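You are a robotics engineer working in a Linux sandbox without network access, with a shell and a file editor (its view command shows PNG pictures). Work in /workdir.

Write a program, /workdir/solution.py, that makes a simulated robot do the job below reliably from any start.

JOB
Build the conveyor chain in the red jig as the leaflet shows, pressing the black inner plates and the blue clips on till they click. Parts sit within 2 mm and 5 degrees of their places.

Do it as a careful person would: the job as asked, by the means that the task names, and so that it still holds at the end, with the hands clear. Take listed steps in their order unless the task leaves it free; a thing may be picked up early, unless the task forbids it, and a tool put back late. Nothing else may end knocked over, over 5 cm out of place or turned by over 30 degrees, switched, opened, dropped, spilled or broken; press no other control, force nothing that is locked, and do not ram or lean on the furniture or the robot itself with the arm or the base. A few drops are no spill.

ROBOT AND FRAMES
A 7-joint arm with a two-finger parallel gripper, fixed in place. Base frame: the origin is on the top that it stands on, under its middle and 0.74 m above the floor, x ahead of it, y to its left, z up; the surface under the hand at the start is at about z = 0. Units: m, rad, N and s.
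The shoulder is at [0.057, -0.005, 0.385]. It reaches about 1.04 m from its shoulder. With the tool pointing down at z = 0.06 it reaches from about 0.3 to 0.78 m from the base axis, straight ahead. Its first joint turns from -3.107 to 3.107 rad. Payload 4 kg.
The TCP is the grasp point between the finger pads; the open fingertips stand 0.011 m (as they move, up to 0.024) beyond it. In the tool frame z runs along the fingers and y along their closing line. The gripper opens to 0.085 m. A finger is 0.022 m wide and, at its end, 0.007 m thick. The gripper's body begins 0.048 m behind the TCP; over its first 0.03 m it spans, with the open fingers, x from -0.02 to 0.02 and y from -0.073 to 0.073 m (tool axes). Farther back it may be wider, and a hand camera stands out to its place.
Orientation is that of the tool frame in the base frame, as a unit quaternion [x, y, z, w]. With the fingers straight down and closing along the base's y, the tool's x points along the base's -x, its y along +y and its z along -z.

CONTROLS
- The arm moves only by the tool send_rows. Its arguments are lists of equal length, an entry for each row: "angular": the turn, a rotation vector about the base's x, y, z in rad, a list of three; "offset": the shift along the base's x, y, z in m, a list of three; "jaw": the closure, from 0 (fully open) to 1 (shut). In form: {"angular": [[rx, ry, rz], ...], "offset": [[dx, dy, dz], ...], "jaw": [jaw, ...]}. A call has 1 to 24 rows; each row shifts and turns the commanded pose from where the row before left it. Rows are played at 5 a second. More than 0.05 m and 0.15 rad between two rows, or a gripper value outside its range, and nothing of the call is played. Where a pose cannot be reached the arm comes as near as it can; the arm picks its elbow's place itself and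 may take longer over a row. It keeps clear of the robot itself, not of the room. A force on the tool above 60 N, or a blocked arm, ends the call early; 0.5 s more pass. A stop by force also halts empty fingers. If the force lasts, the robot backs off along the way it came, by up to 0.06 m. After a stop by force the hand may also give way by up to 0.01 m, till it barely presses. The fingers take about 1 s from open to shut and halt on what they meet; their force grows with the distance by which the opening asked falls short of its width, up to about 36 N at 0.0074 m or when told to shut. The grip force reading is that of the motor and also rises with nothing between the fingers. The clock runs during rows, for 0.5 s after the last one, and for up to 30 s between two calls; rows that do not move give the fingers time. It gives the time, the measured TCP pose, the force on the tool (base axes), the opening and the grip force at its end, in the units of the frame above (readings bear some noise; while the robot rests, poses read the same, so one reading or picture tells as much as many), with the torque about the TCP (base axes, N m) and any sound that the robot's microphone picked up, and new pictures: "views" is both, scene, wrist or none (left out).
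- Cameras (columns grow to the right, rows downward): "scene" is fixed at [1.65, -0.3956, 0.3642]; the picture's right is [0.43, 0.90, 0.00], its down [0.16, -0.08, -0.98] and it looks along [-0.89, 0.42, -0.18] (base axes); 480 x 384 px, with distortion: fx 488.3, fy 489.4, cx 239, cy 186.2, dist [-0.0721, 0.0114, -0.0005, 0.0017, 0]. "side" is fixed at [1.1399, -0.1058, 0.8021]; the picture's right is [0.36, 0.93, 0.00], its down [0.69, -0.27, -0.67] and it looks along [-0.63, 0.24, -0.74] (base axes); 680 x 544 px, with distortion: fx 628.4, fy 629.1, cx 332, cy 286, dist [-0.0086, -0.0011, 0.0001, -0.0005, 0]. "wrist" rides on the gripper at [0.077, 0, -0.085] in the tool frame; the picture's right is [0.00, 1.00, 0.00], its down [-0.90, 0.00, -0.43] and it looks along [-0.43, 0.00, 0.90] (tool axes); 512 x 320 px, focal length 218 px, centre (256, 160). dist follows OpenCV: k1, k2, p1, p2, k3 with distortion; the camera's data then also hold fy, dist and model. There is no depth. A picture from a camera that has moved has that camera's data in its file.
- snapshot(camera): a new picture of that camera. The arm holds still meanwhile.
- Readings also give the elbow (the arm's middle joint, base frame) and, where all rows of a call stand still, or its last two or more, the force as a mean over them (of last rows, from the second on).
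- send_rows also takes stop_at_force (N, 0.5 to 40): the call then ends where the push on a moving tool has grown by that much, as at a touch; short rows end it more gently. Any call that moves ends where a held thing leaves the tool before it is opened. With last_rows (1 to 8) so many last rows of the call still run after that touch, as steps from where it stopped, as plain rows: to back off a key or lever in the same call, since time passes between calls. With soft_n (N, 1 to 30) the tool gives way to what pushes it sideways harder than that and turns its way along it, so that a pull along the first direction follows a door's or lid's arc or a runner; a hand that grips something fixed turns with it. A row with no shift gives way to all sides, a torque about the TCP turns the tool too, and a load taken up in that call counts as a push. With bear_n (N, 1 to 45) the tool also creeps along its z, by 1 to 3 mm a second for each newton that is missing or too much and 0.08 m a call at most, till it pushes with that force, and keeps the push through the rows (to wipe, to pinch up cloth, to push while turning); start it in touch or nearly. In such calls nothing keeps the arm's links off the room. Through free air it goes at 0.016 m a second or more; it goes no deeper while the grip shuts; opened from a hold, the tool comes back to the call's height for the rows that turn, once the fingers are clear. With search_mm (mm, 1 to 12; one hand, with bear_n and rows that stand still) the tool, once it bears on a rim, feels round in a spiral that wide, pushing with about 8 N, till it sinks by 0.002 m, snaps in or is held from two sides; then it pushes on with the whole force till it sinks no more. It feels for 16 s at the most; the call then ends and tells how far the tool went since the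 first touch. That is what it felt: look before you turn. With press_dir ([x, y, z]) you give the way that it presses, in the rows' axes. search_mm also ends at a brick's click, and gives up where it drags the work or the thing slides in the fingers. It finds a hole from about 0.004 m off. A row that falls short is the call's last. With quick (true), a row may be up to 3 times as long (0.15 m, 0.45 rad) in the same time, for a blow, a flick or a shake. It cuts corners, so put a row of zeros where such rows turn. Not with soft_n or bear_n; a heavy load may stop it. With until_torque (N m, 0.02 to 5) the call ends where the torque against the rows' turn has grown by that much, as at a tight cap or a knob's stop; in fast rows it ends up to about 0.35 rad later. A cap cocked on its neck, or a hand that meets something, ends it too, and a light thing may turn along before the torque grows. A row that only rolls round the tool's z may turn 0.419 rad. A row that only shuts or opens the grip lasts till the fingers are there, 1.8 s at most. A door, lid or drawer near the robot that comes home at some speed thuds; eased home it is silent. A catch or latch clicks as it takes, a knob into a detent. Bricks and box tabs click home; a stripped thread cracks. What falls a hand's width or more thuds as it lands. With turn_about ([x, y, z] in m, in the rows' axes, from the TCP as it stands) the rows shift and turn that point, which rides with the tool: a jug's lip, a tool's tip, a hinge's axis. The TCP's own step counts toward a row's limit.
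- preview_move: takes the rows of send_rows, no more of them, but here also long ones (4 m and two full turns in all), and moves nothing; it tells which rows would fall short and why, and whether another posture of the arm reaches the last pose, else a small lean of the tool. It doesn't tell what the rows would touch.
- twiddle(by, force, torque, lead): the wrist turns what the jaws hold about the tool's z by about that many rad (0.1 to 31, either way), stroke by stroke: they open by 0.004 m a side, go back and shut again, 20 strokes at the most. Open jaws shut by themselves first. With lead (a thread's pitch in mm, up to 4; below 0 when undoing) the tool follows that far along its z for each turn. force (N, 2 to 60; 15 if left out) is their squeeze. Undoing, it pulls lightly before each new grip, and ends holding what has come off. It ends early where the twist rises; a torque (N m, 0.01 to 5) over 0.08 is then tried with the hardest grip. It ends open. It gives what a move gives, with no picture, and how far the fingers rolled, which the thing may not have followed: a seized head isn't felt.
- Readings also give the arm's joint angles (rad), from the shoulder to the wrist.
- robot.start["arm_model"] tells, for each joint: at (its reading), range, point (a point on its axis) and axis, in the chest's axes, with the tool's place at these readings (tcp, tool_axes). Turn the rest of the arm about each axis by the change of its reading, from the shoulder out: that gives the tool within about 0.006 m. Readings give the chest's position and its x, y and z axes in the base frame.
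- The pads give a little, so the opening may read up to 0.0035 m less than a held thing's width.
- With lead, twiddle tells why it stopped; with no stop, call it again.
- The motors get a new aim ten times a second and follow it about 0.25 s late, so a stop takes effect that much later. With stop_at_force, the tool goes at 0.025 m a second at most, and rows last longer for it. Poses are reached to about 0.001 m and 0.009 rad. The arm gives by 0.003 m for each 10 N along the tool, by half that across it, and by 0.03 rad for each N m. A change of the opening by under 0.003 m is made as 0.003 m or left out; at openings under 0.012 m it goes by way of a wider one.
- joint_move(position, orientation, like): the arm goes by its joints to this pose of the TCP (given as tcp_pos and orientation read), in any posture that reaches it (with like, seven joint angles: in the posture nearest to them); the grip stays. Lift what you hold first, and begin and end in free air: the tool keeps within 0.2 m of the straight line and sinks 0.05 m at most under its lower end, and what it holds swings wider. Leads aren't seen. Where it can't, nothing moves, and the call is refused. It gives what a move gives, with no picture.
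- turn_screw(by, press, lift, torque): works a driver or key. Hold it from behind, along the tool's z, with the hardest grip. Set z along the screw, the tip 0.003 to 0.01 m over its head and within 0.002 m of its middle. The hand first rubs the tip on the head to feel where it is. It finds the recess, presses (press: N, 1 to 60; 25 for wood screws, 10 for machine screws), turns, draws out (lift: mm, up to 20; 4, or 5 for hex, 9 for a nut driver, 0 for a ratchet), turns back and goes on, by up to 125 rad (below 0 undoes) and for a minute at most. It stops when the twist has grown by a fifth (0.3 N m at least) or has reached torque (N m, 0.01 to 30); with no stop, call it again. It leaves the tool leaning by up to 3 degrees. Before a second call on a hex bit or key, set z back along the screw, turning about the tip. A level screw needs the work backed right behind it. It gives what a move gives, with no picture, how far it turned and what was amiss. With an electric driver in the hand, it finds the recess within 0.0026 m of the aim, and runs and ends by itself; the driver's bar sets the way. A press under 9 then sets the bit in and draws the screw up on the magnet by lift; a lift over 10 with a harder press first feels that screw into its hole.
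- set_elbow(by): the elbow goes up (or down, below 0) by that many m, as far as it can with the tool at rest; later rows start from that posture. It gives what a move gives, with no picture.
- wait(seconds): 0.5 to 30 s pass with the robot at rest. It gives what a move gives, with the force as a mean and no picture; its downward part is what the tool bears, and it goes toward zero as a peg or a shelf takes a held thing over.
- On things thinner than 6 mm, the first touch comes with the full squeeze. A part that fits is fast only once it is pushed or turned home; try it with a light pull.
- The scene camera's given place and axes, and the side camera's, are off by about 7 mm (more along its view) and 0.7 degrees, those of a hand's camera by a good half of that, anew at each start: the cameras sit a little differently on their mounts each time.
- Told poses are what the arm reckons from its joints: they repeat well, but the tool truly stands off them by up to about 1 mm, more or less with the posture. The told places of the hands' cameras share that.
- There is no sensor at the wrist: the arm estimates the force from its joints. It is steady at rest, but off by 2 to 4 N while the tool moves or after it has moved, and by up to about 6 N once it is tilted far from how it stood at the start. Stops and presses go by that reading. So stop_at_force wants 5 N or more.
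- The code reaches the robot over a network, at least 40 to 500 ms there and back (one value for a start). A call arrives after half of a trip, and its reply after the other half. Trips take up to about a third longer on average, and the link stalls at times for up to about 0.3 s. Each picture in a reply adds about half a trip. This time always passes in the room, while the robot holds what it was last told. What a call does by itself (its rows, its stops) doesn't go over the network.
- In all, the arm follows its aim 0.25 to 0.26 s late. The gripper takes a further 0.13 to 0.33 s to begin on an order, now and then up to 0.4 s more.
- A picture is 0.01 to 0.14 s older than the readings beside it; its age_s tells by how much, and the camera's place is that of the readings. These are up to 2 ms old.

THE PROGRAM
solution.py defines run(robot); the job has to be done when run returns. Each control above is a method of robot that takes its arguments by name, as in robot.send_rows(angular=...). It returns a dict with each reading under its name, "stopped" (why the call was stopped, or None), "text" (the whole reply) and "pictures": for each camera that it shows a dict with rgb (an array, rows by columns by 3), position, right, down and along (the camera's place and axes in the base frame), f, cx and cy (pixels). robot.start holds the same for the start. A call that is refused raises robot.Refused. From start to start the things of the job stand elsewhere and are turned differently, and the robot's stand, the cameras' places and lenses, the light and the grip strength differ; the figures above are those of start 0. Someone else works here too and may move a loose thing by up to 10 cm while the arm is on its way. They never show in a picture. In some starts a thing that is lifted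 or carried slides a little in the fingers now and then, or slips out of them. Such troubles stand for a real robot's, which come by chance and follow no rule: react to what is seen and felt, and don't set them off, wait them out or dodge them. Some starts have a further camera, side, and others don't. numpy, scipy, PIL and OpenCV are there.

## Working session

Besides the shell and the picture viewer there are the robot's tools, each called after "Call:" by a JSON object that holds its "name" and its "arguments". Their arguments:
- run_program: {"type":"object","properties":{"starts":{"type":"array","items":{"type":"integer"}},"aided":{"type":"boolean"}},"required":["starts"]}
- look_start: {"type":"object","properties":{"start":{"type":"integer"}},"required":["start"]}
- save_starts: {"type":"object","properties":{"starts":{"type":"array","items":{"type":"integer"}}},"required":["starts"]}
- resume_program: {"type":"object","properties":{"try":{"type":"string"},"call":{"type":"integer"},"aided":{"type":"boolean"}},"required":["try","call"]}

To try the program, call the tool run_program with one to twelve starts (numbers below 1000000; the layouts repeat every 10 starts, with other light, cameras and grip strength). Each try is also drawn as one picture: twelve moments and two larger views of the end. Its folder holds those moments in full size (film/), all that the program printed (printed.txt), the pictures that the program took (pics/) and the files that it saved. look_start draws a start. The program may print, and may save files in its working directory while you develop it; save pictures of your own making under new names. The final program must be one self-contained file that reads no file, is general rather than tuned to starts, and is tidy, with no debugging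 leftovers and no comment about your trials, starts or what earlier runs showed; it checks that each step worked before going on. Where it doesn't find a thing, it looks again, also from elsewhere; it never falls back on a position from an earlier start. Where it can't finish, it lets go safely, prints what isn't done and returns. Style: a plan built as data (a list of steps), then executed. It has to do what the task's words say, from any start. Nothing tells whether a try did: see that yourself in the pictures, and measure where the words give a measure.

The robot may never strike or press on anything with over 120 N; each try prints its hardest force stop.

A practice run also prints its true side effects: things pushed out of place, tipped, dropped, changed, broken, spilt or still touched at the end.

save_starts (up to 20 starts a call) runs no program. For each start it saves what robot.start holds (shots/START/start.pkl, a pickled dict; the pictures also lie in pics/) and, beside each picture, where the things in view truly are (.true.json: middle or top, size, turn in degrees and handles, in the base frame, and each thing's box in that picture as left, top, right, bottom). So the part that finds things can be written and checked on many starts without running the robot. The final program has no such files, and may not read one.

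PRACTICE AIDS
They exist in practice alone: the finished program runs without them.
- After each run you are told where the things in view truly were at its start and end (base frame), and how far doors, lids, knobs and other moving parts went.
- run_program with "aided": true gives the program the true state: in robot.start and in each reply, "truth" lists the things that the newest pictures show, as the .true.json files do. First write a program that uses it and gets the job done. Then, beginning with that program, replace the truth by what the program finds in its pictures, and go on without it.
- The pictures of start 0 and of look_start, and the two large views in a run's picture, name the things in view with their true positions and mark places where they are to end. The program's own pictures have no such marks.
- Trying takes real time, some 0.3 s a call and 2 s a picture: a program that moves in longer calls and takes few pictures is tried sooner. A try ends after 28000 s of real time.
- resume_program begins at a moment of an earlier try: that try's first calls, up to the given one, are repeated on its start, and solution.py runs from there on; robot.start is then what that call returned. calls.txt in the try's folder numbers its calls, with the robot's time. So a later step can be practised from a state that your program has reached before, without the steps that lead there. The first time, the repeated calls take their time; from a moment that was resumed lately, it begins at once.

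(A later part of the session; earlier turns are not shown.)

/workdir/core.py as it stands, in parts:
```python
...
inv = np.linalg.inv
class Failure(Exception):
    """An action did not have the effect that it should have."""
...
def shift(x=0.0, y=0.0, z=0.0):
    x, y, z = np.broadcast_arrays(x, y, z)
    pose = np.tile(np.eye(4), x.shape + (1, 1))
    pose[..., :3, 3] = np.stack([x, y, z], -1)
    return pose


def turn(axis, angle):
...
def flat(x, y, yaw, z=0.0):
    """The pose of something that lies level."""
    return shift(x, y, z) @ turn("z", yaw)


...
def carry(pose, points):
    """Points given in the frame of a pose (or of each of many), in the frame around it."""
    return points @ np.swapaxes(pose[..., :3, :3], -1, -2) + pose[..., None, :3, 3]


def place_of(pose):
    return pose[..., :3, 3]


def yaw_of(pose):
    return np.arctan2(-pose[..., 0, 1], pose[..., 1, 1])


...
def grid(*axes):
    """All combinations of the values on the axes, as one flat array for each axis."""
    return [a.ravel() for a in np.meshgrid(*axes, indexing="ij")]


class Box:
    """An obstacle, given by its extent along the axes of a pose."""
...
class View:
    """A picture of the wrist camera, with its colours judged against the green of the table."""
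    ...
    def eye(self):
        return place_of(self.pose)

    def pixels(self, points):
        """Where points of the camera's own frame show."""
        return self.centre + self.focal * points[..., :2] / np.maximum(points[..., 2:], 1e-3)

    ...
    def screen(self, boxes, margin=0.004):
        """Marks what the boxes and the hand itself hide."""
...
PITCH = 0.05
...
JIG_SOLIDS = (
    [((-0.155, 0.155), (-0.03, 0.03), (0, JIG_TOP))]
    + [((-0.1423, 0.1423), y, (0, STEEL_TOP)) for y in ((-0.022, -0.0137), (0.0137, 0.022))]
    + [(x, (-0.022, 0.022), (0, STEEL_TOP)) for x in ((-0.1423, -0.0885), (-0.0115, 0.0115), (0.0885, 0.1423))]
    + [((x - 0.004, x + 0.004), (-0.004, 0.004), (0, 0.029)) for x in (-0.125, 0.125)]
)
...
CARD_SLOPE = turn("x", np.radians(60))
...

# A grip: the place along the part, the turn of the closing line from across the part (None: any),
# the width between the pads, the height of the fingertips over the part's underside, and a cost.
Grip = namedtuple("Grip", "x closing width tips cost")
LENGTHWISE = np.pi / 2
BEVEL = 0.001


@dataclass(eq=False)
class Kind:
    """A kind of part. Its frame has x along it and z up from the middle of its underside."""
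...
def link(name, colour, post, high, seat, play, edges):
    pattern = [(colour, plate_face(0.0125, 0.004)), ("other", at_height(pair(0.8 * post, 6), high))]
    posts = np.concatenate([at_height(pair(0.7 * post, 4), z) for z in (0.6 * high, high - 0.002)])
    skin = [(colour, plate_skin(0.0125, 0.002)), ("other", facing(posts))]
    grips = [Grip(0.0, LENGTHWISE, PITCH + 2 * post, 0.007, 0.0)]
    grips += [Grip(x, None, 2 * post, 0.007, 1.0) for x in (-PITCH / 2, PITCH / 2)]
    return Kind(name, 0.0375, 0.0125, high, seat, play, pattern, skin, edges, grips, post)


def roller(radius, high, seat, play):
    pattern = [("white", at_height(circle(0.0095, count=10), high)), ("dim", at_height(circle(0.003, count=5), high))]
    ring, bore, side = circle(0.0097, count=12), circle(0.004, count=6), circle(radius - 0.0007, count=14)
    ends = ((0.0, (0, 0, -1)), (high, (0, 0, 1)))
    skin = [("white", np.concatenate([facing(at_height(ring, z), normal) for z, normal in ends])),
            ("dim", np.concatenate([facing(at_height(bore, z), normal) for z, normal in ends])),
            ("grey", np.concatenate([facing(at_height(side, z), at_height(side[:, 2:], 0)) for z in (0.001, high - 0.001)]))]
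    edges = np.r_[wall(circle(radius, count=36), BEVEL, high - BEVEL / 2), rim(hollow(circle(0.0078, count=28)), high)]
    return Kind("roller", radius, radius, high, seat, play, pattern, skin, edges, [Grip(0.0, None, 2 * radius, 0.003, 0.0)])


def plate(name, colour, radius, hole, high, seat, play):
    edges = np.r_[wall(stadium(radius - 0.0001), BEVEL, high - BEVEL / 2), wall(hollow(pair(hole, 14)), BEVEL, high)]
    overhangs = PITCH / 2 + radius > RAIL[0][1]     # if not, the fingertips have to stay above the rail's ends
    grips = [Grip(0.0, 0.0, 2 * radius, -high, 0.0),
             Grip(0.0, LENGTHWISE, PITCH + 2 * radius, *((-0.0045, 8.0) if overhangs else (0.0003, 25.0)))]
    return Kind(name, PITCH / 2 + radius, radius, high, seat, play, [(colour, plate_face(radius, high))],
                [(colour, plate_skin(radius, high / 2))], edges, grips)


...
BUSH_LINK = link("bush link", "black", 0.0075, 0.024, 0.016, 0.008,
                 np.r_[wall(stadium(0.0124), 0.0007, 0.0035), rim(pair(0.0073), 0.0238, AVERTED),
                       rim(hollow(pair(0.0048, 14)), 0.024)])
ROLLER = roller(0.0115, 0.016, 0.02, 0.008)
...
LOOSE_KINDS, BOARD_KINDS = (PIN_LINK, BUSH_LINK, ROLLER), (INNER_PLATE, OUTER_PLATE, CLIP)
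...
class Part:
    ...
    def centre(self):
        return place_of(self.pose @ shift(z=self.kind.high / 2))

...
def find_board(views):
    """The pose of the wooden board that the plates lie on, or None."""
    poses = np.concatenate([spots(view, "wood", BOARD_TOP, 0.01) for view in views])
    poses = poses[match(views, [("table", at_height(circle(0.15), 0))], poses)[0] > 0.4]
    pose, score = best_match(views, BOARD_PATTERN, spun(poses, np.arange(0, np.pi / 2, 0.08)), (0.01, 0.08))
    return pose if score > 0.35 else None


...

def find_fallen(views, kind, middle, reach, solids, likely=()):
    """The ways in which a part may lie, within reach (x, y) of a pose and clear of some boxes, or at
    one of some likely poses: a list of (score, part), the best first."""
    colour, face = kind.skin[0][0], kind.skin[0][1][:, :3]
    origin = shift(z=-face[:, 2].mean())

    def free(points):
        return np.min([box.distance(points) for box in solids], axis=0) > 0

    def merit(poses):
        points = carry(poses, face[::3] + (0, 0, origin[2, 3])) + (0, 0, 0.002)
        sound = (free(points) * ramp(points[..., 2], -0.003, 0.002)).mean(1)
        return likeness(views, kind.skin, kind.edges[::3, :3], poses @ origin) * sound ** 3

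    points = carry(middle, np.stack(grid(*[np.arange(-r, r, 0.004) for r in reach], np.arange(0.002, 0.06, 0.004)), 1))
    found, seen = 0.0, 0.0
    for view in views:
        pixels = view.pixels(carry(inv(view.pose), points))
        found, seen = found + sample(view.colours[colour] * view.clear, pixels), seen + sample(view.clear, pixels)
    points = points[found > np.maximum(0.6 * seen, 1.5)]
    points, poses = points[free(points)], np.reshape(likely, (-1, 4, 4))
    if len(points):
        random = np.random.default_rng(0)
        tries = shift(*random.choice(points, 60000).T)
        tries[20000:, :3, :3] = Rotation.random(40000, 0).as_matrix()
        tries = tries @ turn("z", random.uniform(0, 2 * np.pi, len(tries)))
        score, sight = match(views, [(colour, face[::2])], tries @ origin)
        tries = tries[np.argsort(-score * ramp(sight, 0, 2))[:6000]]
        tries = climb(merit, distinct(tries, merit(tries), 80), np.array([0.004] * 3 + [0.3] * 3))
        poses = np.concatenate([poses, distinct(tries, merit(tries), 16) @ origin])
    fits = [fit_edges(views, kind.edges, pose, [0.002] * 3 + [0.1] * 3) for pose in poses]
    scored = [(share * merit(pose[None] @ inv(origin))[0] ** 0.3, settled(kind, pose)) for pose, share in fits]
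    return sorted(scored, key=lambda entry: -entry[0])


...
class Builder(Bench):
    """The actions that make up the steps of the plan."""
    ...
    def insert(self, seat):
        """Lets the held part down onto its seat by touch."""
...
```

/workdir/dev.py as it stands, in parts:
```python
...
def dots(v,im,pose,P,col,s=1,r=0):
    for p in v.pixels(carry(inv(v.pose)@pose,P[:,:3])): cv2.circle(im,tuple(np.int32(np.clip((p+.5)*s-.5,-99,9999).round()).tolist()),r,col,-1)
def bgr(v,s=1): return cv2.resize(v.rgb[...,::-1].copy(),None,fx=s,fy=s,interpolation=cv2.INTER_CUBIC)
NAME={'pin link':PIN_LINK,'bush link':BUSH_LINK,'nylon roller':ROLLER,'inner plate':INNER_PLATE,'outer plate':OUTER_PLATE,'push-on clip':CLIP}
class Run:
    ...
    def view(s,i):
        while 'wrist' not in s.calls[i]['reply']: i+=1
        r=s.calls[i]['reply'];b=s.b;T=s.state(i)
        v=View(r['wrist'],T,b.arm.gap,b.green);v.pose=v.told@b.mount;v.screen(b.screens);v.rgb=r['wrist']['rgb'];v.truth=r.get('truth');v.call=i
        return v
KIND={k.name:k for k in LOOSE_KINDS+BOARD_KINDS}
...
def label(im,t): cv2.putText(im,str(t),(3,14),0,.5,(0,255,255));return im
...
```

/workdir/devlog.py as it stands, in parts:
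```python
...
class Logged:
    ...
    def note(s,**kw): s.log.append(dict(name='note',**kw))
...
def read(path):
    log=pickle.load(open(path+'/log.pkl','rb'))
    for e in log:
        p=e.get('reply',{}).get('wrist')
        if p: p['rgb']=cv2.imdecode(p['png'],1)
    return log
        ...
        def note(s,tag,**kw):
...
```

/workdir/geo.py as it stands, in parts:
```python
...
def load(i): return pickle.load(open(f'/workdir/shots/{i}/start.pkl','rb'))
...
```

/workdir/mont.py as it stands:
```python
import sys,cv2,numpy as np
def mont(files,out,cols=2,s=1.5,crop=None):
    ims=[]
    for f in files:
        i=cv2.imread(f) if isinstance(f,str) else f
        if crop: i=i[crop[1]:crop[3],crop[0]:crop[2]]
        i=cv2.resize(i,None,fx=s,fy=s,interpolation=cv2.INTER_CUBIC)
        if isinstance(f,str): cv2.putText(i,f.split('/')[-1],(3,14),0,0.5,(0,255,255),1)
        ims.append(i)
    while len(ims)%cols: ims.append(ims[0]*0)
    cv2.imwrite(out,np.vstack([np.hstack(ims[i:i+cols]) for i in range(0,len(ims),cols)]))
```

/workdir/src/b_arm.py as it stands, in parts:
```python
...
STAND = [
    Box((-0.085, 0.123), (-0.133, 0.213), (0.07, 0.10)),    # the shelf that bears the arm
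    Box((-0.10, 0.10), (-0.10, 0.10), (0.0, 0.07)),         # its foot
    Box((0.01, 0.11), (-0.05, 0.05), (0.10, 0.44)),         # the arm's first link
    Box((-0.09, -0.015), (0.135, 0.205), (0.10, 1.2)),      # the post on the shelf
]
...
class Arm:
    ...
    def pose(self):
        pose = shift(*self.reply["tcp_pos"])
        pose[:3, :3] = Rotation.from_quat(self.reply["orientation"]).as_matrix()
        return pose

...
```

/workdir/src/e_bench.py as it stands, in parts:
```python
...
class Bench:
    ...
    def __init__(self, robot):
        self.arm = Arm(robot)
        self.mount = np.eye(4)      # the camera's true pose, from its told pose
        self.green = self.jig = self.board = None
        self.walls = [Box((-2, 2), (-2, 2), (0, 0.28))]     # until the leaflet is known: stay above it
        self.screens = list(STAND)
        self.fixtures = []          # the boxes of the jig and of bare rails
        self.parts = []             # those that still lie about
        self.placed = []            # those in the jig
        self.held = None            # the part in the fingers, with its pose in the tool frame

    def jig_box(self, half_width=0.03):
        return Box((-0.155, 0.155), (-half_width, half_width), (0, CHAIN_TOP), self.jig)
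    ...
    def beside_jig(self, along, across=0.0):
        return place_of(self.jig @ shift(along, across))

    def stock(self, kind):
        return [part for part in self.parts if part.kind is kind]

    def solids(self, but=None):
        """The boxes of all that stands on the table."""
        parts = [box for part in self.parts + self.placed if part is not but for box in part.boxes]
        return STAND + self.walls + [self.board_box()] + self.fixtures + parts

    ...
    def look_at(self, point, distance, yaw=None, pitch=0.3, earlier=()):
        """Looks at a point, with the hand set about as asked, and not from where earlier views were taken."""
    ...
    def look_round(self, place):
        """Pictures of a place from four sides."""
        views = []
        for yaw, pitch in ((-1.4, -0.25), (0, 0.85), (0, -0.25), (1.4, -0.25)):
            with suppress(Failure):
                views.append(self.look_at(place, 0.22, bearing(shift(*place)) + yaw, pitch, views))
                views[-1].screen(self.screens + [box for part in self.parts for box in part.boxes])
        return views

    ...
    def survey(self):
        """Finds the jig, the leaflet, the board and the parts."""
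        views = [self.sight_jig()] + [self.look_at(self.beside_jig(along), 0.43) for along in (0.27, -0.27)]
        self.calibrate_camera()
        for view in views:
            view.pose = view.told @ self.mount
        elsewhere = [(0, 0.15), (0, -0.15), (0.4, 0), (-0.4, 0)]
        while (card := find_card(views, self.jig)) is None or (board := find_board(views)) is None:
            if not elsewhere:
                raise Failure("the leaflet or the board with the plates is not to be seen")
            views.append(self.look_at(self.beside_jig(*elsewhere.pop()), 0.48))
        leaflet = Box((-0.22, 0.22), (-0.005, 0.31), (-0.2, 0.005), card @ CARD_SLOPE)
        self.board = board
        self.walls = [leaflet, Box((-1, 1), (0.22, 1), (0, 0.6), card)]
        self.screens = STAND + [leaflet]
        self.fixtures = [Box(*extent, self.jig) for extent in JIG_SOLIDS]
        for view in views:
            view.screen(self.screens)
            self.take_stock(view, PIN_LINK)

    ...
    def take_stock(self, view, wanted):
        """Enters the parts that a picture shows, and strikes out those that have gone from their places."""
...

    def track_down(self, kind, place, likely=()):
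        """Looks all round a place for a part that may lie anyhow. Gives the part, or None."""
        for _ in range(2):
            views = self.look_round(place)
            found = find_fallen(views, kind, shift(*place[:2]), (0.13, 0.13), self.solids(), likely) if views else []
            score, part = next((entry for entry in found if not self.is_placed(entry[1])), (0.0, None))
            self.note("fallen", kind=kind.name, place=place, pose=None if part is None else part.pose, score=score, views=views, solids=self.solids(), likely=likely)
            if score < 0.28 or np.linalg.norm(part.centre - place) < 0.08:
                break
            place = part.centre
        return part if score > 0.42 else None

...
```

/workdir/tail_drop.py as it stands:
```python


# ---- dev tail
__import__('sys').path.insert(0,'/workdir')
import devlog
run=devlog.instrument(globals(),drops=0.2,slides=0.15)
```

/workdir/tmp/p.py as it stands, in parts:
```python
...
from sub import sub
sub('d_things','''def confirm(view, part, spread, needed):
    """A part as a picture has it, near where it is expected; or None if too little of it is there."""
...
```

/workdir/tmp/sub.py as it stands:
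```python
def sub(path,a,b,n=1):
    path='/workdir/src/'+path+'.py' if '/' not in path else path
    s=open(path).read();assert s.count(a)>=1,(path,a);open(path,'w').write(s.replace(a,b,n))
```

View /workdir/tmp/a.png

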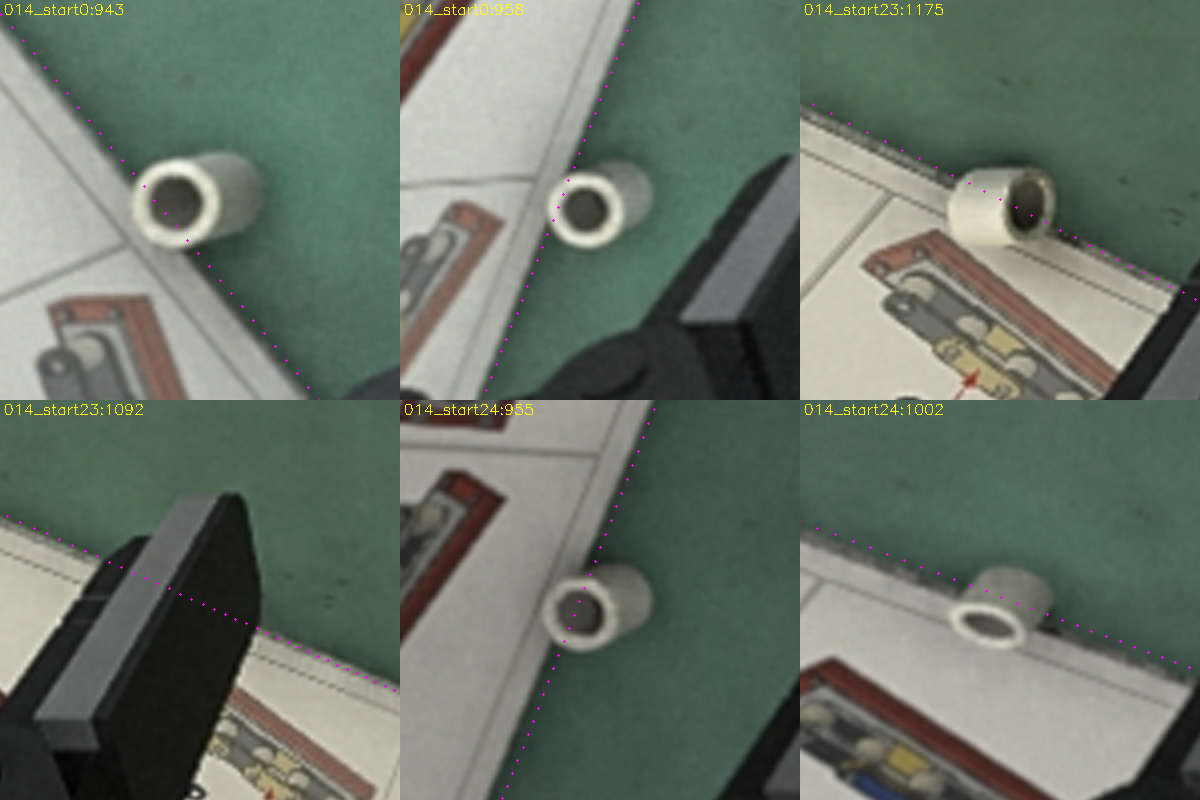

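```bash
cd /workdir && cat > tmp/real.py <<'E'
import sys;sys.path.insert(0,'/workdir')
from dev import *
import subprocess,pickle
for d in sorted(glob.glob('runs/01*')):
    try: tr=open(d+'/trace.txt').read()
    except: continue
    if 'left the tool' not in tr and 'slipped' not in tr: continue
    log=pickle.load(open(d+'/log.pkl','rb'));C=[e for e in log if 'reply' in e]
    for i,e in enumerate(C):
        r=e['reply']
        if r.get('stopped') and 'left' in r['stopped']:
            p=np.array(r['tcp_pos']);o=np.array(e['kw']['offset']);p0=np.array(C[i-1]['reply']['tcp_pos'])
            step=[l for l in tr.split('\n') if l and ' fit the' in l[:18] and int(l.split()[0])<=i][-1]
            print(d[5:],i,step[10:],'from',p0,'at',p,'rows',len(o),'maxstep %.3f'%np.linalg.norm(o,axis=1).max(),'gap',C[i-1]['reply']['finger_gap'],r['finger_gap'],r.get('heard'),'dt %.1f'%(r['t']-C[i-1]['reply']['t']))
            nm=step.split('the ')[1].split(' at')[0].split()[-1]
            for e2 in C[i+1:i+14]:
                T=[t for t in e2['reply'].get('truth') or [] if nm in t['name'] and np.hypot(*(np.array(t['centre'])-p)[:2])<.12]
                if T: print('     ',[(t['name'][:5],(np.array(t['centre'])-p*(1,1,0)).round(3).tolist(),t.get('tilt')) for t in sorted(T,key=lambda t:np.hypot(*(np.array(t['centre'])-p)[:2]))[:2]]);break
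E
OMP_NUM_THREADS=1 python3 tmp/real.py 2>&1 | cut -c1-220
```

```text
010_start0 26 fit the pin link at -50 mm from [0.414 0.045 0.026] at [0.414 0.046 0.095] rows 9 maxstep 0.014 gap 0.0588 0.016 None dt 2.7
      [('pin l', [-0.002, 0.007, 0.02], 0)]
010_start0 182 fit the roller at +125 mm from [0.642 0.226 0.096] at [0.626 0.232 0.096] rows 22 maxstep 0.003 gap 0.0228 0.0 None dt 1.6
      [('nylon', [-0.008, 0.019, 0.011], 90), ('nylon', [-0.051, -0.046, 0.028], 0)]
010_start5 251 fit the outer plate at +50 mm from [0.27  0.118 0.045] at [0.264 0.113 0.062] rows 8 maxstep 0.011 gap 0.0 0.0003 None dt 1.6
      [('outer', [-0.006, -0.011, 0.02], 0)]
010_start5 259 fit the outer plate at +50 mm from [0.266 0.109 0.046] at [0.26  0.103 0.073] rows 8 maxstep 0.011 gap 0.0 0.0 None dt 1.7
      [('outer', [-0.007, -0.007, 0.02], 0)]
010_start5 269 fit the outer plate at +50 mm from [0.261 0.103 0.045] at [0.255 0.098 0.065] rows 8 maxstep 0.011 gap 0.0 0.0 None dt 1.6
      [('outer', [-0.009, -0.009, 0.02], 0)]
010_start7 268 fit the outer plate at +50 mm from [0.147 0.246 0.035] at [0.148 0.253 0.047] rows 3 maxstep 0.000 gap 0.0851 0.028 None dt 2.6
      [('outer', [0.0, -0.011, 0.02], 0)]
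010_start7 276 fit the outer plate at +50 mm from [0.148 0.243 0.035] at [0.148 0.243 0.086] rows 7 maxstep 0.013 gap 0.0749 0.0605 None dt 2.2
      [('outer', [0.012, -0.082, 0.002], 180)]
010_start8 256 fit the outer plate at +50 mm from [-0.005  0.237  0.038] at [-0.004  0.235  0.048] rows 7 maxstep 0.014 gap 0.0727 0.0523 None dt 1.1
      [('outer', [0.002, -0.003, 0.02], 0)]
011_start5 129 fit the bush link at -100 mm from [0.389 0.082 0.045] at [0.385 0.083 0.051] rows 7 maxstep 0.013 gap 0.0 0.0 None dt 1.0
011_start5 142 fit the bush link at -100 mm from [0.367 0.09  0.046] at [0.368 0.09  0.048] rows 3 maxstep 0.000 gap 0.0833 0.0 None dt 2.4
011_start8 227 fit the bush link at +0 mm from [0.347 0.234 0.078] at [0.345 0.234 0.078] rows 3 maxstep 0.000 gap 0.0828 0.0523 None dt 1.5
      [('bush ', [0.009, -0.007, 0.03], 8), ('pin l', [-0.047, -0.002, 0.024], 104)]
012_start17 98 fit the bush link at +100 mm from [0.816 0.11  0.095] at [0.689 0.154 0.095] rows 15 maxstep 0.017 gap 0.0648 0.02 None dt 2.8
      [('bush ', [0.038, -0.013, 0.012], 0)]
014_start0 49 fit the pin link at -50 mm from [0.46  0.098 0.093] at [0.46  0.097 0.03 ] rows 23 maxstep 0.003 gap 0.0584 0.0088 None dt 4.7
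      [('pin l', [0.052, 0.013, 0.082], 0)]
014_start0 152 fit the bush link at +100 mm from [0.698 0.098 0.025] at [0.698 0.098 0.08 ] rows 8 maxstep 0.014 gap 0.0648 0.022 None dt 1.9
      [('bush ', [0.002, 0.0, 0.012], 0)]
014_start0 169 fit the bush link at +100 mm from [0.7   0.096 0.093] at [0.596 0.114 0.092] rows 24 maxstep 0.007 gap 0.0648 0.0264 None dt 3.9
      [('bush ', [0.014, -0.004, 0.012], 0), ('pin l', [-0.046, 0.071, 0.032], 0)]
014_start23 86 fit the bush link at +0 mm from [0.75  0.138 0.093] at [0.4   0.17  0.091] rows 16 maxstep 0.029 gap 0.0647 0.0087 None dt 3.8
      [('bush ', [0.05, -0.005, 0.012], 0), ('pin l', [0.05, 0.065, 0.032], 0)]
014_start23 116 fit the bush link at +100 mm from [0.746 0.046 0.025] at [0.747 0.046 0.093] rows 8 maxstep 0.014 gap 0.0647 0.0377 None dt 2.3
      [('bush ', [-0.001, 0.001, 0.012], 0)]
```

```bash
cd /workdir && cat > tmp/fp.py <<'E'
import sys;sys.path.insert(0,'/workdir')
from dev import *
R=Run('runs/014_start0');ims=[]
n=[n for n in R.notes if n['tag']=='fallen' and n['call']==429][0]
I=[p for p in R.pics if p<=429][-14:]
for i in I[:12]:
    v=R.view(i);im=bgr(v);im[v.clear<.5]//=2;dots(v,im,np.eye(4),n['place'][None],(0,0,255),1,4);ims.append(label(im,i))
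mont(ims,'tmp/a.png',3,1)
E
OMP_NUM_THREADS=1 python3 tmp/fp.py
```

```text
(no output)
```

View /workdir/tmp/a.png

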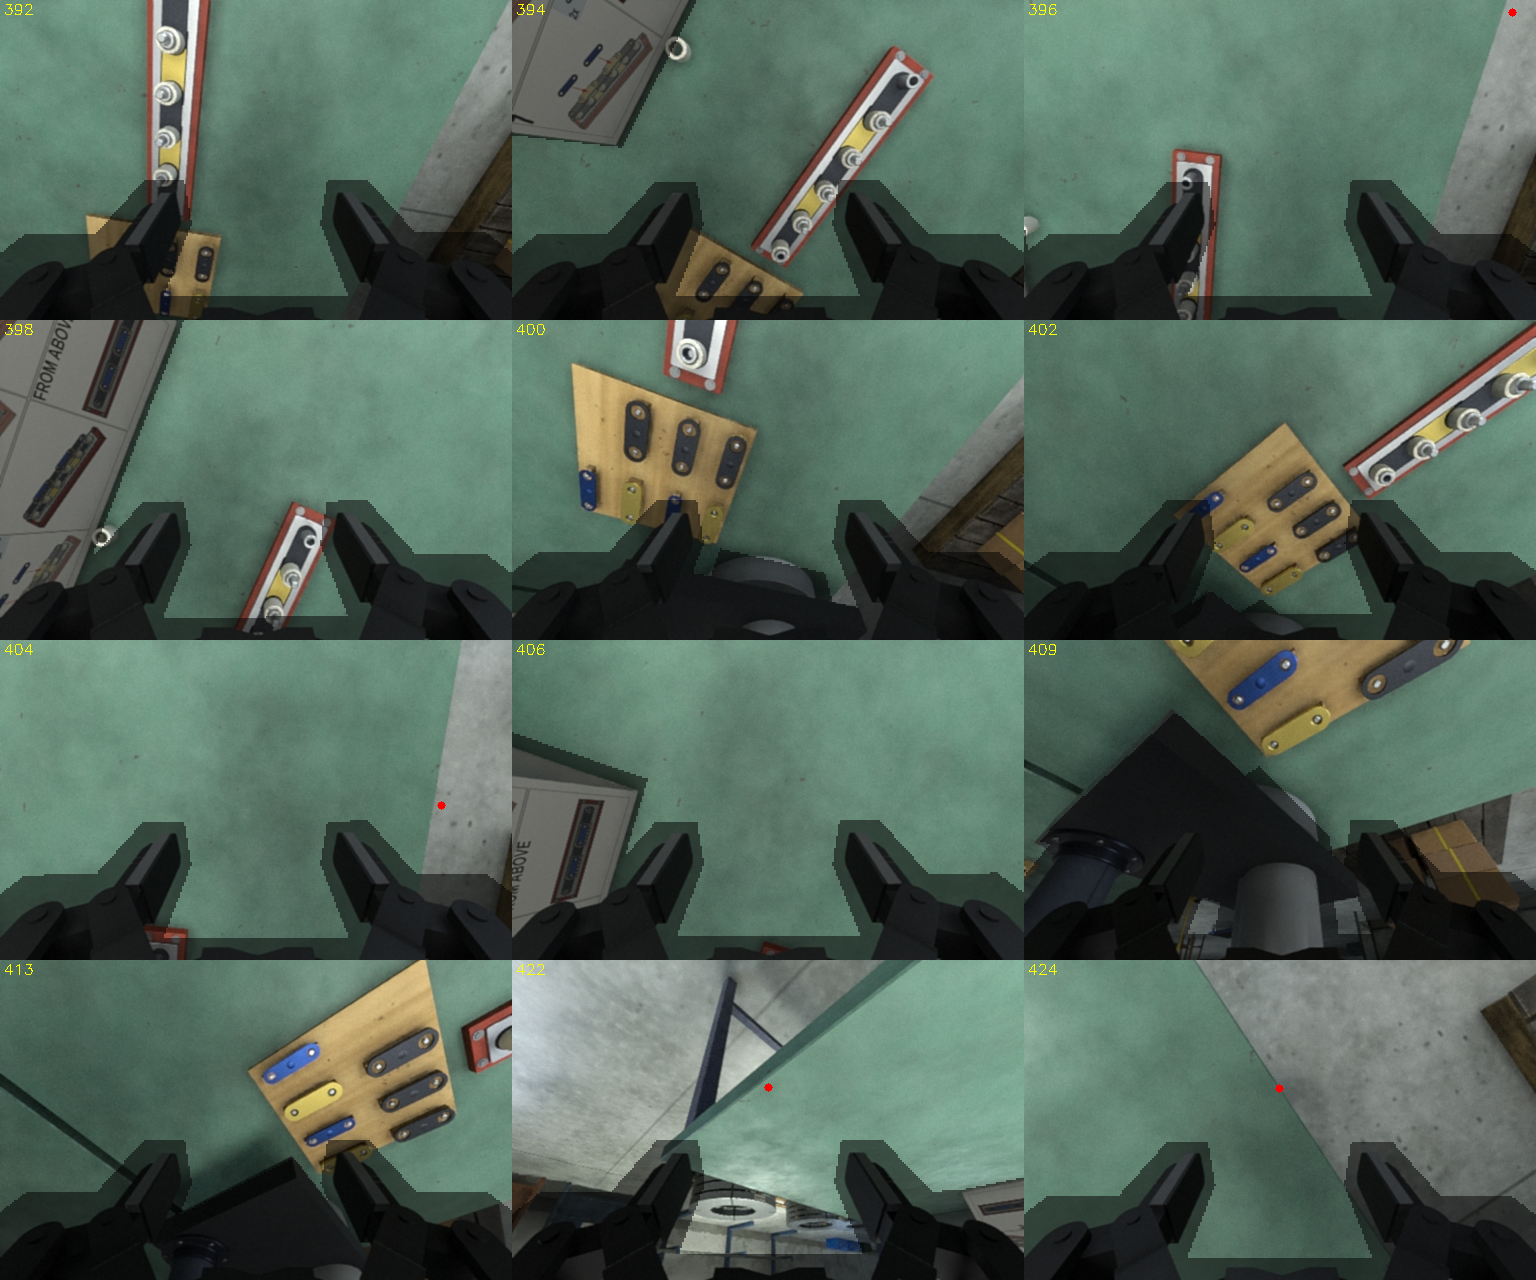

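```bash
cd /workdir && cp -r src tmp/src_run014
cat > tmp/p1.py <<'E'
import sys;sys.path.insert(0,'/workdir/tmp')
from sub import sub
sub('d_things','''# A grip: the place along the part, the turn of the closing line from across the part (None: any),
# the width between the pads, the height of the fingertips over the part's underside, and a cost.
Grip = namedtuple("Grip", "x closing width tips cost")
LENGTHWISE = np.pi / 2
BEVEL = 0.001

''','''ACROSS, LENGTHWISE, ANY_WAY = 0.0, np.pi / 2, None
UPRIGHT = np.eye(4)
BEVEL = 0.001


@dataclass(eq=False)
class Grip:
    """A way to hold a part. The fingers come down the z axis of a frame that lies in the part."""
    frame: np.ndarray
    closing: float      # the turn of the closing line from that frame's y
    width: float        # between the pads
    tips: float         # the height of the fingertips in that frame
    top: float          # and that of the top of what they hold
    cost: float = 0.0

''')
sub('d_things','''    grips = [Grip(0.0, LENGTHWISE, PITCH + 2 * post, 0.007, 0.0)]
    grips += [Grip(x, None, 2 * post, 0.007, 1.0) for x in (-PITCH / 2, PITCH / 2)]
''','''    grips = [Grip(UPRIGHT, LENGTHWISE, PITCH + 2 * post, 0.007, high),
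             *(Grip(shift(x), ANY_WAY, 2 * post, 0.007, high, 1.0) for x in (-PITCH / 2, PITCH / 2)),
             Grip(shift(z=0.004) @ turn("x", np.pi), LENGTHWISE, 0.075, -0.004, 0.004, 6.0),
             *(Grip(shift(z=0.002) @ turn("x", side * np.pi / 2), ACROSS, 0.004, -0.004, 0.0125, 6.0) for side in (-1, 1))]
''')
sub('d_things','''    return Kind("roller", radius, radius, high, seat, play, pattern, skin, edges, [Grip(0.0, None, 2 * radius, 0.003, 0.0)])
''','''    grips = [Grip(UPRIGHT, ANY_WAY, 2 * radius, 0.003, high),
             Grip(shift(-radius, 0, high / 2) @ turn("y", np.pi / 2), LENGTHWISE, high, 0.003, 2 * radius, 6.0)]
    return Kind("roller", radius, radius, high, seat, play, pattern, skin, edges, grips)
''')
sub('d_things','''    grips = [Grip(0.0, 0.0, 2 * radius, -high, 0.0),
             Grip(0.0, LENGTHWISE, PITCH + 2 * radius, *((-0.0045, 8.0) if overhangs else (0.0003, 25.0)))]
''','''    tips, cost = (-0.0045, 8.0) if overhangs else (0.0003, 25.0)
    grips = [Grip(UPRIGHT, ACROSS, 2 * radius, -high, high),
             Grip(UPRIGHT, LENGTHWISE, PITCH + 2 * radius, tips, high, cost)]
''')
sub('d_things','''def find_fallen(views, kind, middle, reach, solids, likely=()):
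    """The ways in which a part may lie, within reach (x, y) of a pose and clear of some boxes, or at
    one of some likely poses: a list of (score, part), the best first."""
''','''def find_fallen(views, kind, place, solids, likely=()):
    """The best account of a part that lies anyhow near a place, clear of some boxes, or at one of
    some likely poses: its score and the part."""
''')
sub('d_things','''    points = carry(middle, np.stack(grid(*[np.arange(-r, r, 0.004) for r in reach], np.arange(0.002, 0.06, 0.004)), 1))
''','''    around = np.arange(-0.14, 0.14, 0.004)
    points = np.stack(grid(place[0] + around, place[1] + around, np.arange(0.002, 0.06, 0.004)), 1)
''')
sub('d_things','''    return sorted(scored, key=lambda entry: -entry[0])
''','''    return max(scored, key=lambda entry: entry[0], default=(0.0, None))
''')
sub('e_bench','''        leaflet = Box((-0.22, 0.22), (-0.005, 0.31), (-0.2, 0.005), card @ CARD_SLOPE)
        self.board = board
        self.walls = [leaflet, Box((-1, 1), (0.22, 1), (0, 0.6), card)]
        self.screens = STAND + [leaflet]
''','''        leaflet, above_foot = (Box((-0.22, 0.22), (low, 0.31), (-0.2, 0.005), card @ CARD_SLOPE) for low in (0, 0.035))
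        self.board = board
        self.walls = [leaflet, Box((-1, 1), (0.22, 1), (0, 0.6), card)]
        self.screens = STAND + [above_foot]
''')
sub('e_bench','''                views[-1].screen(self.screens + [box for part in self.parts for box in part.boxes])
''','')
s=open('/workdir/src/e_bench.py').read()
s=s[:s.index('    def track_down')]+'''    def spot_fallen(self, views, kind, places, likely=()):
        """For each place, the score and the part that some pictures show best near it. Parts that
        are accounted for are left out of the pictures."""
        known = self.parts + [part for part in self.placed if part.kind is kind]
        for view in views:
            view.screen(self.screens + [box for part in known for box in part.boxes])
        return [find_fallen(views, kind, place, self.solids(), likely) for place in places]

    def track_down(self, kind, place, likely=()):
        """Looks all round a place for a part that may lie anyhow. Gives the part, or None."""
        for _ in range(2):
            views = self.look_round(place)
            score, part = self.spot_fallen(views, kind, [place], likely)[0] if views else (0.0, None)
            self.note("fallen", kind=kind.name, place=place, pose=None if part is None else part.pose, score=score, views=views, solids=self.solids(), likely=likely)
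            if score < 0.28 or np.linalg.norm(part.centre - place) < 0.08:
                break
            place = part.centre
        self.fallen = part if score > 0.45 else None
        return self.fallen

    def search(self, kind, last_place=None):
        """Looks over the bench, from one place after another, until it knows of a part of a kind."""
        tiles = [self.beside_jig(along, across) for along in (0, 0.2, -0.2, 0.4, -0.4) for across in (-0.14, 0.14)]
        places = [last_place] * (last_place is not None) + [place_of(self.board)] * (kind in BOARD_KINDS) + tiles
        views = []
        while places and not self.stock(kind):
            with suppress(Failure):
                views.append(self.look_at(places.pop(0), 0.3))
                board = find_board(views[-1:])
                self.board = self.board if board is None else board
                self.take_stock(views[-1], kind)
        if views and not self.stock(kind):
            for score, part in sorted(self.spot_fallen(views, kind, tiles), key=lambda entry: -entry[0]):
                if score > 0.2 and all(np.linalg.norm(part.centre - place) > 0.08 for place in places):
                    places.append(part.centre)
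            places = places[:4] + [self.beside_jig(along) for along in (-0.08, 0.08)]
        while places and not self.stock(kind):
            self.parts += filter(None, [self.track_down(kind, places.pop(0))])
        if not self.stock(kind):
            raise Failure(f"no {kind.name} is to be seen")

'''
open('/workdir/src/e_bench.py','w').write(s)
sub('e_bench','''        self.held = None            # the part in the fingers, with its pose in the tool frame
''','''        self.held = None            # the part in the fingers, with its pose in the tool frame
        self.fallen = None          # the part that was last tracked down
''')
E
python3 tmp/p1.py && ./build.sh tail_drop.py && cat > tmp/fall3.py <<'E'
"usage: fall3.py RUN [every] : re-runs spot_fallen on the logged look_round sets, against the truth"
import sys;sys.path.insert(0,'/workdir')
from dev import *
def restore(R,n):
    b=R.b;b.parts=[Part(KIND[k],p) for k,p in n['known']];b.placed=[]
    for c in n['placed']:
        k=min(KIND.values(),key=lambda k:abs(k.seat+k.high/2-c[2])+(k is ROLLER)*(abs(round(carry(inv(b.jig),c[None])[0,0]*1000))%50!=25)+(k is BUSH_LINK)*(abs(round(carry(inv(b.jig),c[None])[0,0]*1000))%50==25))
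        b.placed.append(Part(k,flat(*c[:2],yaw_of(b.jig),k.seat)))
    b.fixtures=[Box(*e,b.jig) for e in JIG_SOLIDS]
    L=b.walls[0];card=inv(L.into)@shift(0,L.half[1]-.31,-(.005-.2)/2)
    b.screens=STAND+[Box((-.22,.22),(.035,.31),(-.2,.005),card)]
if __name__=='__main__':
  R=Run(sys.argv[1]);seen=[]
  for n in R.notes:
    if n['tag']!='fallen': continue
    key=(n['kind'],len(n['placed']),tuple(np.round(n['place']/.03)))
    if key in seen: continue
    seen.append(key);restore(R,n);K=KIND[n['kind']]
    V=[R.view(i) for i in [p for p in R.pics if p<=n['call']][-4:]]
    s,P=R.b.spot_fallen(V,K,[n['place']],n['likely'])[0]
    if P is None: print(n['call'],K.name,'none');continue
    T=[t for v in V for t in v.truth if NAME.get(t['name']) is K and all(np.linalg.norm(t['centre']-p.centre)>.005 for p in R.b.placed)]
    e=min([np.linalg.norm(t['centre']-P.centre) for t in T]+[9])
    print(n['call'],K.name,'old %.2f new %.2f'%(n['score'],s),'TRUE %.1f'%(e*1e3) if e<.012 else 'false',(carry(inv(R.b.jig),P.centre[None])[0]*1e3).round(),'tilt %.0f'%np.degrees(np.arccos(min(1,P.pose[2,2]))))
E
export OMP_NUM_THREADS=1; (python3 tmp/fall3.py runs/014_start0 > tmp/o1; python3 tmp/fall3.py runs/014_start28 >> tmp/o1) & (python3 tmp/fall3.py runs/014_start23 > tmp/o2; python3 tmp/fall3.py runs/014_start24 >> tmp/o2); wait; cat tmp/o1 tmp/o2 | grep TRUE; echo; cat tmp/o1 tmp/o2 | grep -v TRUE | sort -k6,6nr | head -14
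```

```text
61 pin link old 0.56 new 0.57 TRUE 1.9 [ -5. -52.  19.] tilt 0
90 pin link old 0.53 new 0.53 TRUE 1.6 [ 221. -157.   20.] tilt 0
162 bush link old 0.52 new 0.57 TRUE 1.9 [201. -87.  10.] tilt 0
178 bush link old 0.60 new 0.61 TRUE 1.7 [111. -75.  11.] tilt 0
225 roller old 0.65 new 0.66 TRUE 1.7 [-75. 123.   6.] tilt 0
125 pin link old 0.73 new 0.74 TRUE 0.4 [209. -26.   9.] tilt 103
96 bush link old 0.77 new 0.77 TRUE 0.8 [ 49. -70.  12.] tilt 0
162 bush link old 0.78 new 0.78 TRUE 1.1 [ 164. -109.   13.] tilt 0
195 roller old 0.85 new 0.85 TRUE 0.8 [-91.  65.   8.] tilt 0
240 roller old 0.84 new 0.83 TRUE 0.3 [-39. 161.   8.] tilt 0
317 roller old 0.61 new 0.63 TRUE 0.5 [26. -0. 28.] tilt 0
341 roller old 0.61 new 0.61 TRUE 2.0 [ -72. -110.   13.] tilt 88
420 roller old 0.55 new 0.54 TRUE 2.1 [ -72. -110.   13.] tilt 89
98 bush link old 0.64 new 0.64 TRUE 1.4 [ 35. 109.  13.] tilt 0
110 bush link old 0.75 new 0.75 TRUE 0.7 [ 36. 109.  12.] tilt 0
137 bush link old 0.29 new 0.62 TRUE 0.9 [79. 92. 15.] tilt 8
164 bush link old 0.67 new 0.67 TRUE 1.0 [ 87. 154.  13.] tilt 0
214 roller old 0.78 new 0.78 TRUE 1.0 [-138.  -52.    9.] tilt 0
246 roller old 0.77 new 0.55 TRUE 1.6 [-189.  157.   17.] tilt 0
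318 roller old 0.81 new 0.61 TRUE 1.5 [311. 188.   9.] tilt 0

532 roller old 0.39 new 0.52 false [-99.  -5.  30.] tilt 60
408 roller old 0.40 new 0.48 false [-102.   -3.   33.] tilt 57
337 roller old 0.80 new 0.42 false [124. 234.  43.] tilt 41
857 roller old 0.43 new 0.42 false [ 409. -465.   44.] tilt 88
290 roller old 0.46 new 0.36 false [ 35. 200.  56.] tilt 63
504 roller old 0.44 new 0.36 false [ 414. -426.   50.] tilt 21
252 roller old 0.83 new 0.34 false [-29. 244.  44.] tilt 49
382 roller old 0.31 new 0.34 false [ 381. -518.   29.] tilt 86
488 roller old 0.30 new 0.30 false [ 360. -478.   38.] tilt 42
639 roller old 0.36 new 0.30 false [-101.    2.   30.] tilt 64
1161 roller old 0.30 new 0.29 false [ 283. -575.   28.] tilt 48
305 roller old 0.33 new 0.29 false [117.   9.  33.] tilt 63
385 roller old 0.26 new 0.29 false [ 430. -456.   54.] tilt 86
546 roller old 0.28 new 0.29 false [120.  -3.  45.] tilt 67
```

```bash
cd /workdir && rm -f tmp/hand.pkl && cat > tmp/mkfall.py <<'E'
"usage: mkfall.py OUT RUNS : picture sets of look_round (and of whole searches) with what was known and the truth"
import sys;sys.path.insert(0,'/workdir');sys.path.insert(0,'/workdir/tmp')
from dev import *
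from fall3 import restore
import pickle
D=[]
for d in sys.argv[2:]:
  R=Run(d);seen=[];last=0
  for n in R.notes:
    if n['tag']!='fallen': continue
    P=[p for p in R.pics if p<=n['call']];new=[p for p in P if p>last];last=n['call']
    sets=[('round',P[-4:])]
    if len(new)>=12 and not any(m['tag']!='fallen' and P[-14]<=m['call']<=n['call'] for m in R.notes): sets.append(('bench',P[-14:-4]))
    for typ,I in sets:
      key=(typ,n['kind'],len(n['placed']),tuple(np.round(n['place']/.06)) if typ=='round' else 0)
      if key in seen: continue
      seen.append(key);restore(R,n);b=R.b;K=KIND[n['kind']];V=[R.view(i) for i in I]
      T={tuple(np.round(t['centre'],2)):t for v in V for t in v.truth if NAME.get(t['name']) is K and all(np.linalg.norm(t['centre']-p.centre)>.008 for p in b.placed+b.parts)}
      D.append(dict(name='%s:%d'%(d[5:].replace('_start','/'),n['call']),typ=typ,kind=K.name,pics=[(R.calls[v.call]['reply']['wrist'],v.tool,v.gap) for v in V],green=b.green,mount=b.mount,jig=b.jig,board=b.board,walls=b.walls,screens=b.screens,
        parts=[(p.kind.name,p.pose) for p in b.parts],placed=[(p.kind.name,p.pose) for p in b.placed],place=n['place'],likely=n['likely'],truth=list(T.values()),old=n['score']))
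for e in D:
    for p in e['pics']: p[0].pop('png',None)
pickle.dump(D,open(sys.argv[1],'wb'));print(len(D),sum(e['typ']=='bench' for e in D))
E
cat > tmp/evfall.py <<'E'
"usage: evfall.py PKL [typ|ids] : spot_fallen against the truth"
import sys;sys.path.insert(0,'/workdir')
from dev import *
import pickle,multiprocessing as mp
D=pickle.load(open(sys.argv[1],'rb'))
def bench(e):
    class R: start=dict(tcp_pos=[.5,0,.3],orientation=[0,1,0,0])
    b=Builder(R)
    for k in('green','mount','jig','board','walls','screens'): setattr(b,k,e[k])
    b.parts=[Part(KIND[k],p) for k,p in e['parts']];b.placed=[Part(KIND[k],p) for k,p in e['placed']];b.fixtures=[Box(*x,b.jig) for x in JIG_SOLIDS]
    V=[]
    for p,T,g in e['pics']: v=View(p,T,g,b.green);v.pose=v.told@b.mount;v.rgb=p['rgb'];V.append(v)
    return b,V
def one(i):
    e=D[i];b,V=bench(e);K=KIND[e['kind']];t0=time.time();J=lambda c:(carry(inv(b.jig),np.array([c]))[0]*1e3).round().astype(int).tolist()
    places=[e['place']] if e['typ']=='round' else [b.beside_jig(a,c) for a in(0,.2,-.2,.4,-.4) for c in(-.14,.14)]
    F=sorted(b.spot_fallen(V,K,places,e['likely']),key=lambda f:-f[0])
    T=[t for t in e['truth'] if e['typ']=='bench' or np.abs(np.array(t['centre'])-e['place'])[:2].max()<.14]
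    out=[]
    for s,P in F[:4]:
        if P is None: continue
        d=min([np.linalg.norm(t['centre']-P.centre) for t in T]+[9])
        out.append('%.2f %s'%(s,'ok%.0f'%(d*1e3) if d<.012 else str(J(P.centre))))
    good=bool(out) and 'ok' in out[0]
    if len(sys.argv)>2 and sys.argv[2].isdigit() and F[0][1]:
        P=F[0][1];ims=[]
        for v in V[:4]:
            im=bgr(v,3);im[cv2.resize(v.clear,None,fx=3,fy=3)<.5]//=2;dots(v,im,P.pose,K.edges,(255,0,255),3,1);c=np.int32(3*v.pixels(carry(inv(v.pose),P.centre[None]))[0]);x,y=np.clip(c-150,0,(1536-300,960-300));ims.append(label(im[y:y+300,x:x+300].copy(),i))
        mont(ims,'tmp/f%d.png'%i,4,1)
    return (e['typ'],'HIT' if good else 'MISS' if T else 'none',F[0][0],'%d %s %s %s t%.0f'%(i,e['name'],K.name[:5],'; '.join(out),time.time()-t0)+(' true %s %s'%(J(T[0]['centre']),T[0].get('tilt')) if T and not good else ''))
if __name__=='__main__':
    a=sys.argv[2:];sel=[int(x) for x in a] if a and a[0].isdigit() else [i for i,e in enumerate(D) if not a or e['typ']==a[0]]
    res=mp.Pool(2).map(one,sel,1)
    H=sorted(r[2] for r in res if r[:2]==('round','HIT'));print('hits',np.round(H,2))
    for r in sorted(res,key=lambda r:-r[2]):
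        if r[0]=='bench' or r[1]=='MISS' or r[1]=='none' and r[2]>.33 or r[1]=='HIT' and r[2]<.55 or len(sel)<6: print(r[0],r[1],r[3])
    if a and a[0].isdigit(): mont(['tmp/f%d.png'%i for i in sel],'tmp/a.png',1,1)
E
export OMP_NUM_THREADS=1; python3 tmp/mkfall.py tmp/fall14.pkl runs/014_start* && time python3 tmp/evfall.py tmp/fall14.pkl
```

```text
73 6
hits [0.53 0.54 0.55 0.57 0.57 0.61 0.61 0.61 0.63 0.64 0.66 0.67 0.74 0.75 0.77 0.78 0.78 0.83 0.85]
bench HIT 21 014/23:162 bush  0.63 ok1; 0.63 ok1; 0.29 [42, 25, 15]; 0.19 [141, -291, 66] t29
round HIT 53 014/24:246 rolle 0.55 ok2 t2
round HIT 33 014/23:420 rolle 0.54 ok2 t2
round HIT 1 014/0:90 pin l 0.53 ok2 t2
round none 38 014/23:532 rolle 0.52 [-99, -5, 30] t2
round MISS 70 014/28:61 pin l 0.51 [173, -23, 17] t2 true [209, -25, 9] 103
bench HIT 72 014/28:125 pin l 0.50 ok1; 0.50 ok0; 0.13 [-357, 89, 20]; 0.12 [-318, 21, 17] t18
round MISS 32 014/23:408 rolle 0.48 [-102, -3, 33] t2 true [-72, -110, 11] 90
bench HIT 30 014/23:385 rolle 0.45 ok2; 0.45 ok2; 0.30 [-24, 234, 40]; 0.27 [133, -8, 26] t27
round MISS 55 014/24:337 rolle 0.42 [124, 234, 43] t2 true [245, 179, 8] 180
round none 25 014/23:290 rolle 0.36 [35, 200, 56] t2
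round MISS 24 014/23:252 rolle 0.34 [-29, 244, 44] t2 true [-39, 161, 8] 180
round none 56 014/24:382 rolle 0.34 [381, -518, 29] t2
bench MISS 35 014/23:494 rolle 0.30 [232, 248, 44]; 0.29 [134, -17, 24]; 0.26 [99, -5, 31]; 0.26 [251, 252, 40] t26 true [-33, 220, 11] 90
bench MISS 8 014/0:358 rolle 0.29 [-101, 9, 28]; 0.25 [100, -5, 31]; 0.23 [258, 242, 47]; 0.23 [256, 235, 58] t21 true [20, 234, 8] 180
bench MISS 57 014/24:382 rolle 0.28 [1, 8, 29]; 0.26 [135, -16, 25]; 0.23 [37, 263, 34]; 0.19 [126, 6, 44] t18 true [10, 249, 8] 0
round MISS 19 014/23:126 bush  0.16 [368, -329, 43] t2 true [345, -190, 12] 0
real	2m26.613s
user	4m27.209s
sys	0m5.582s
```

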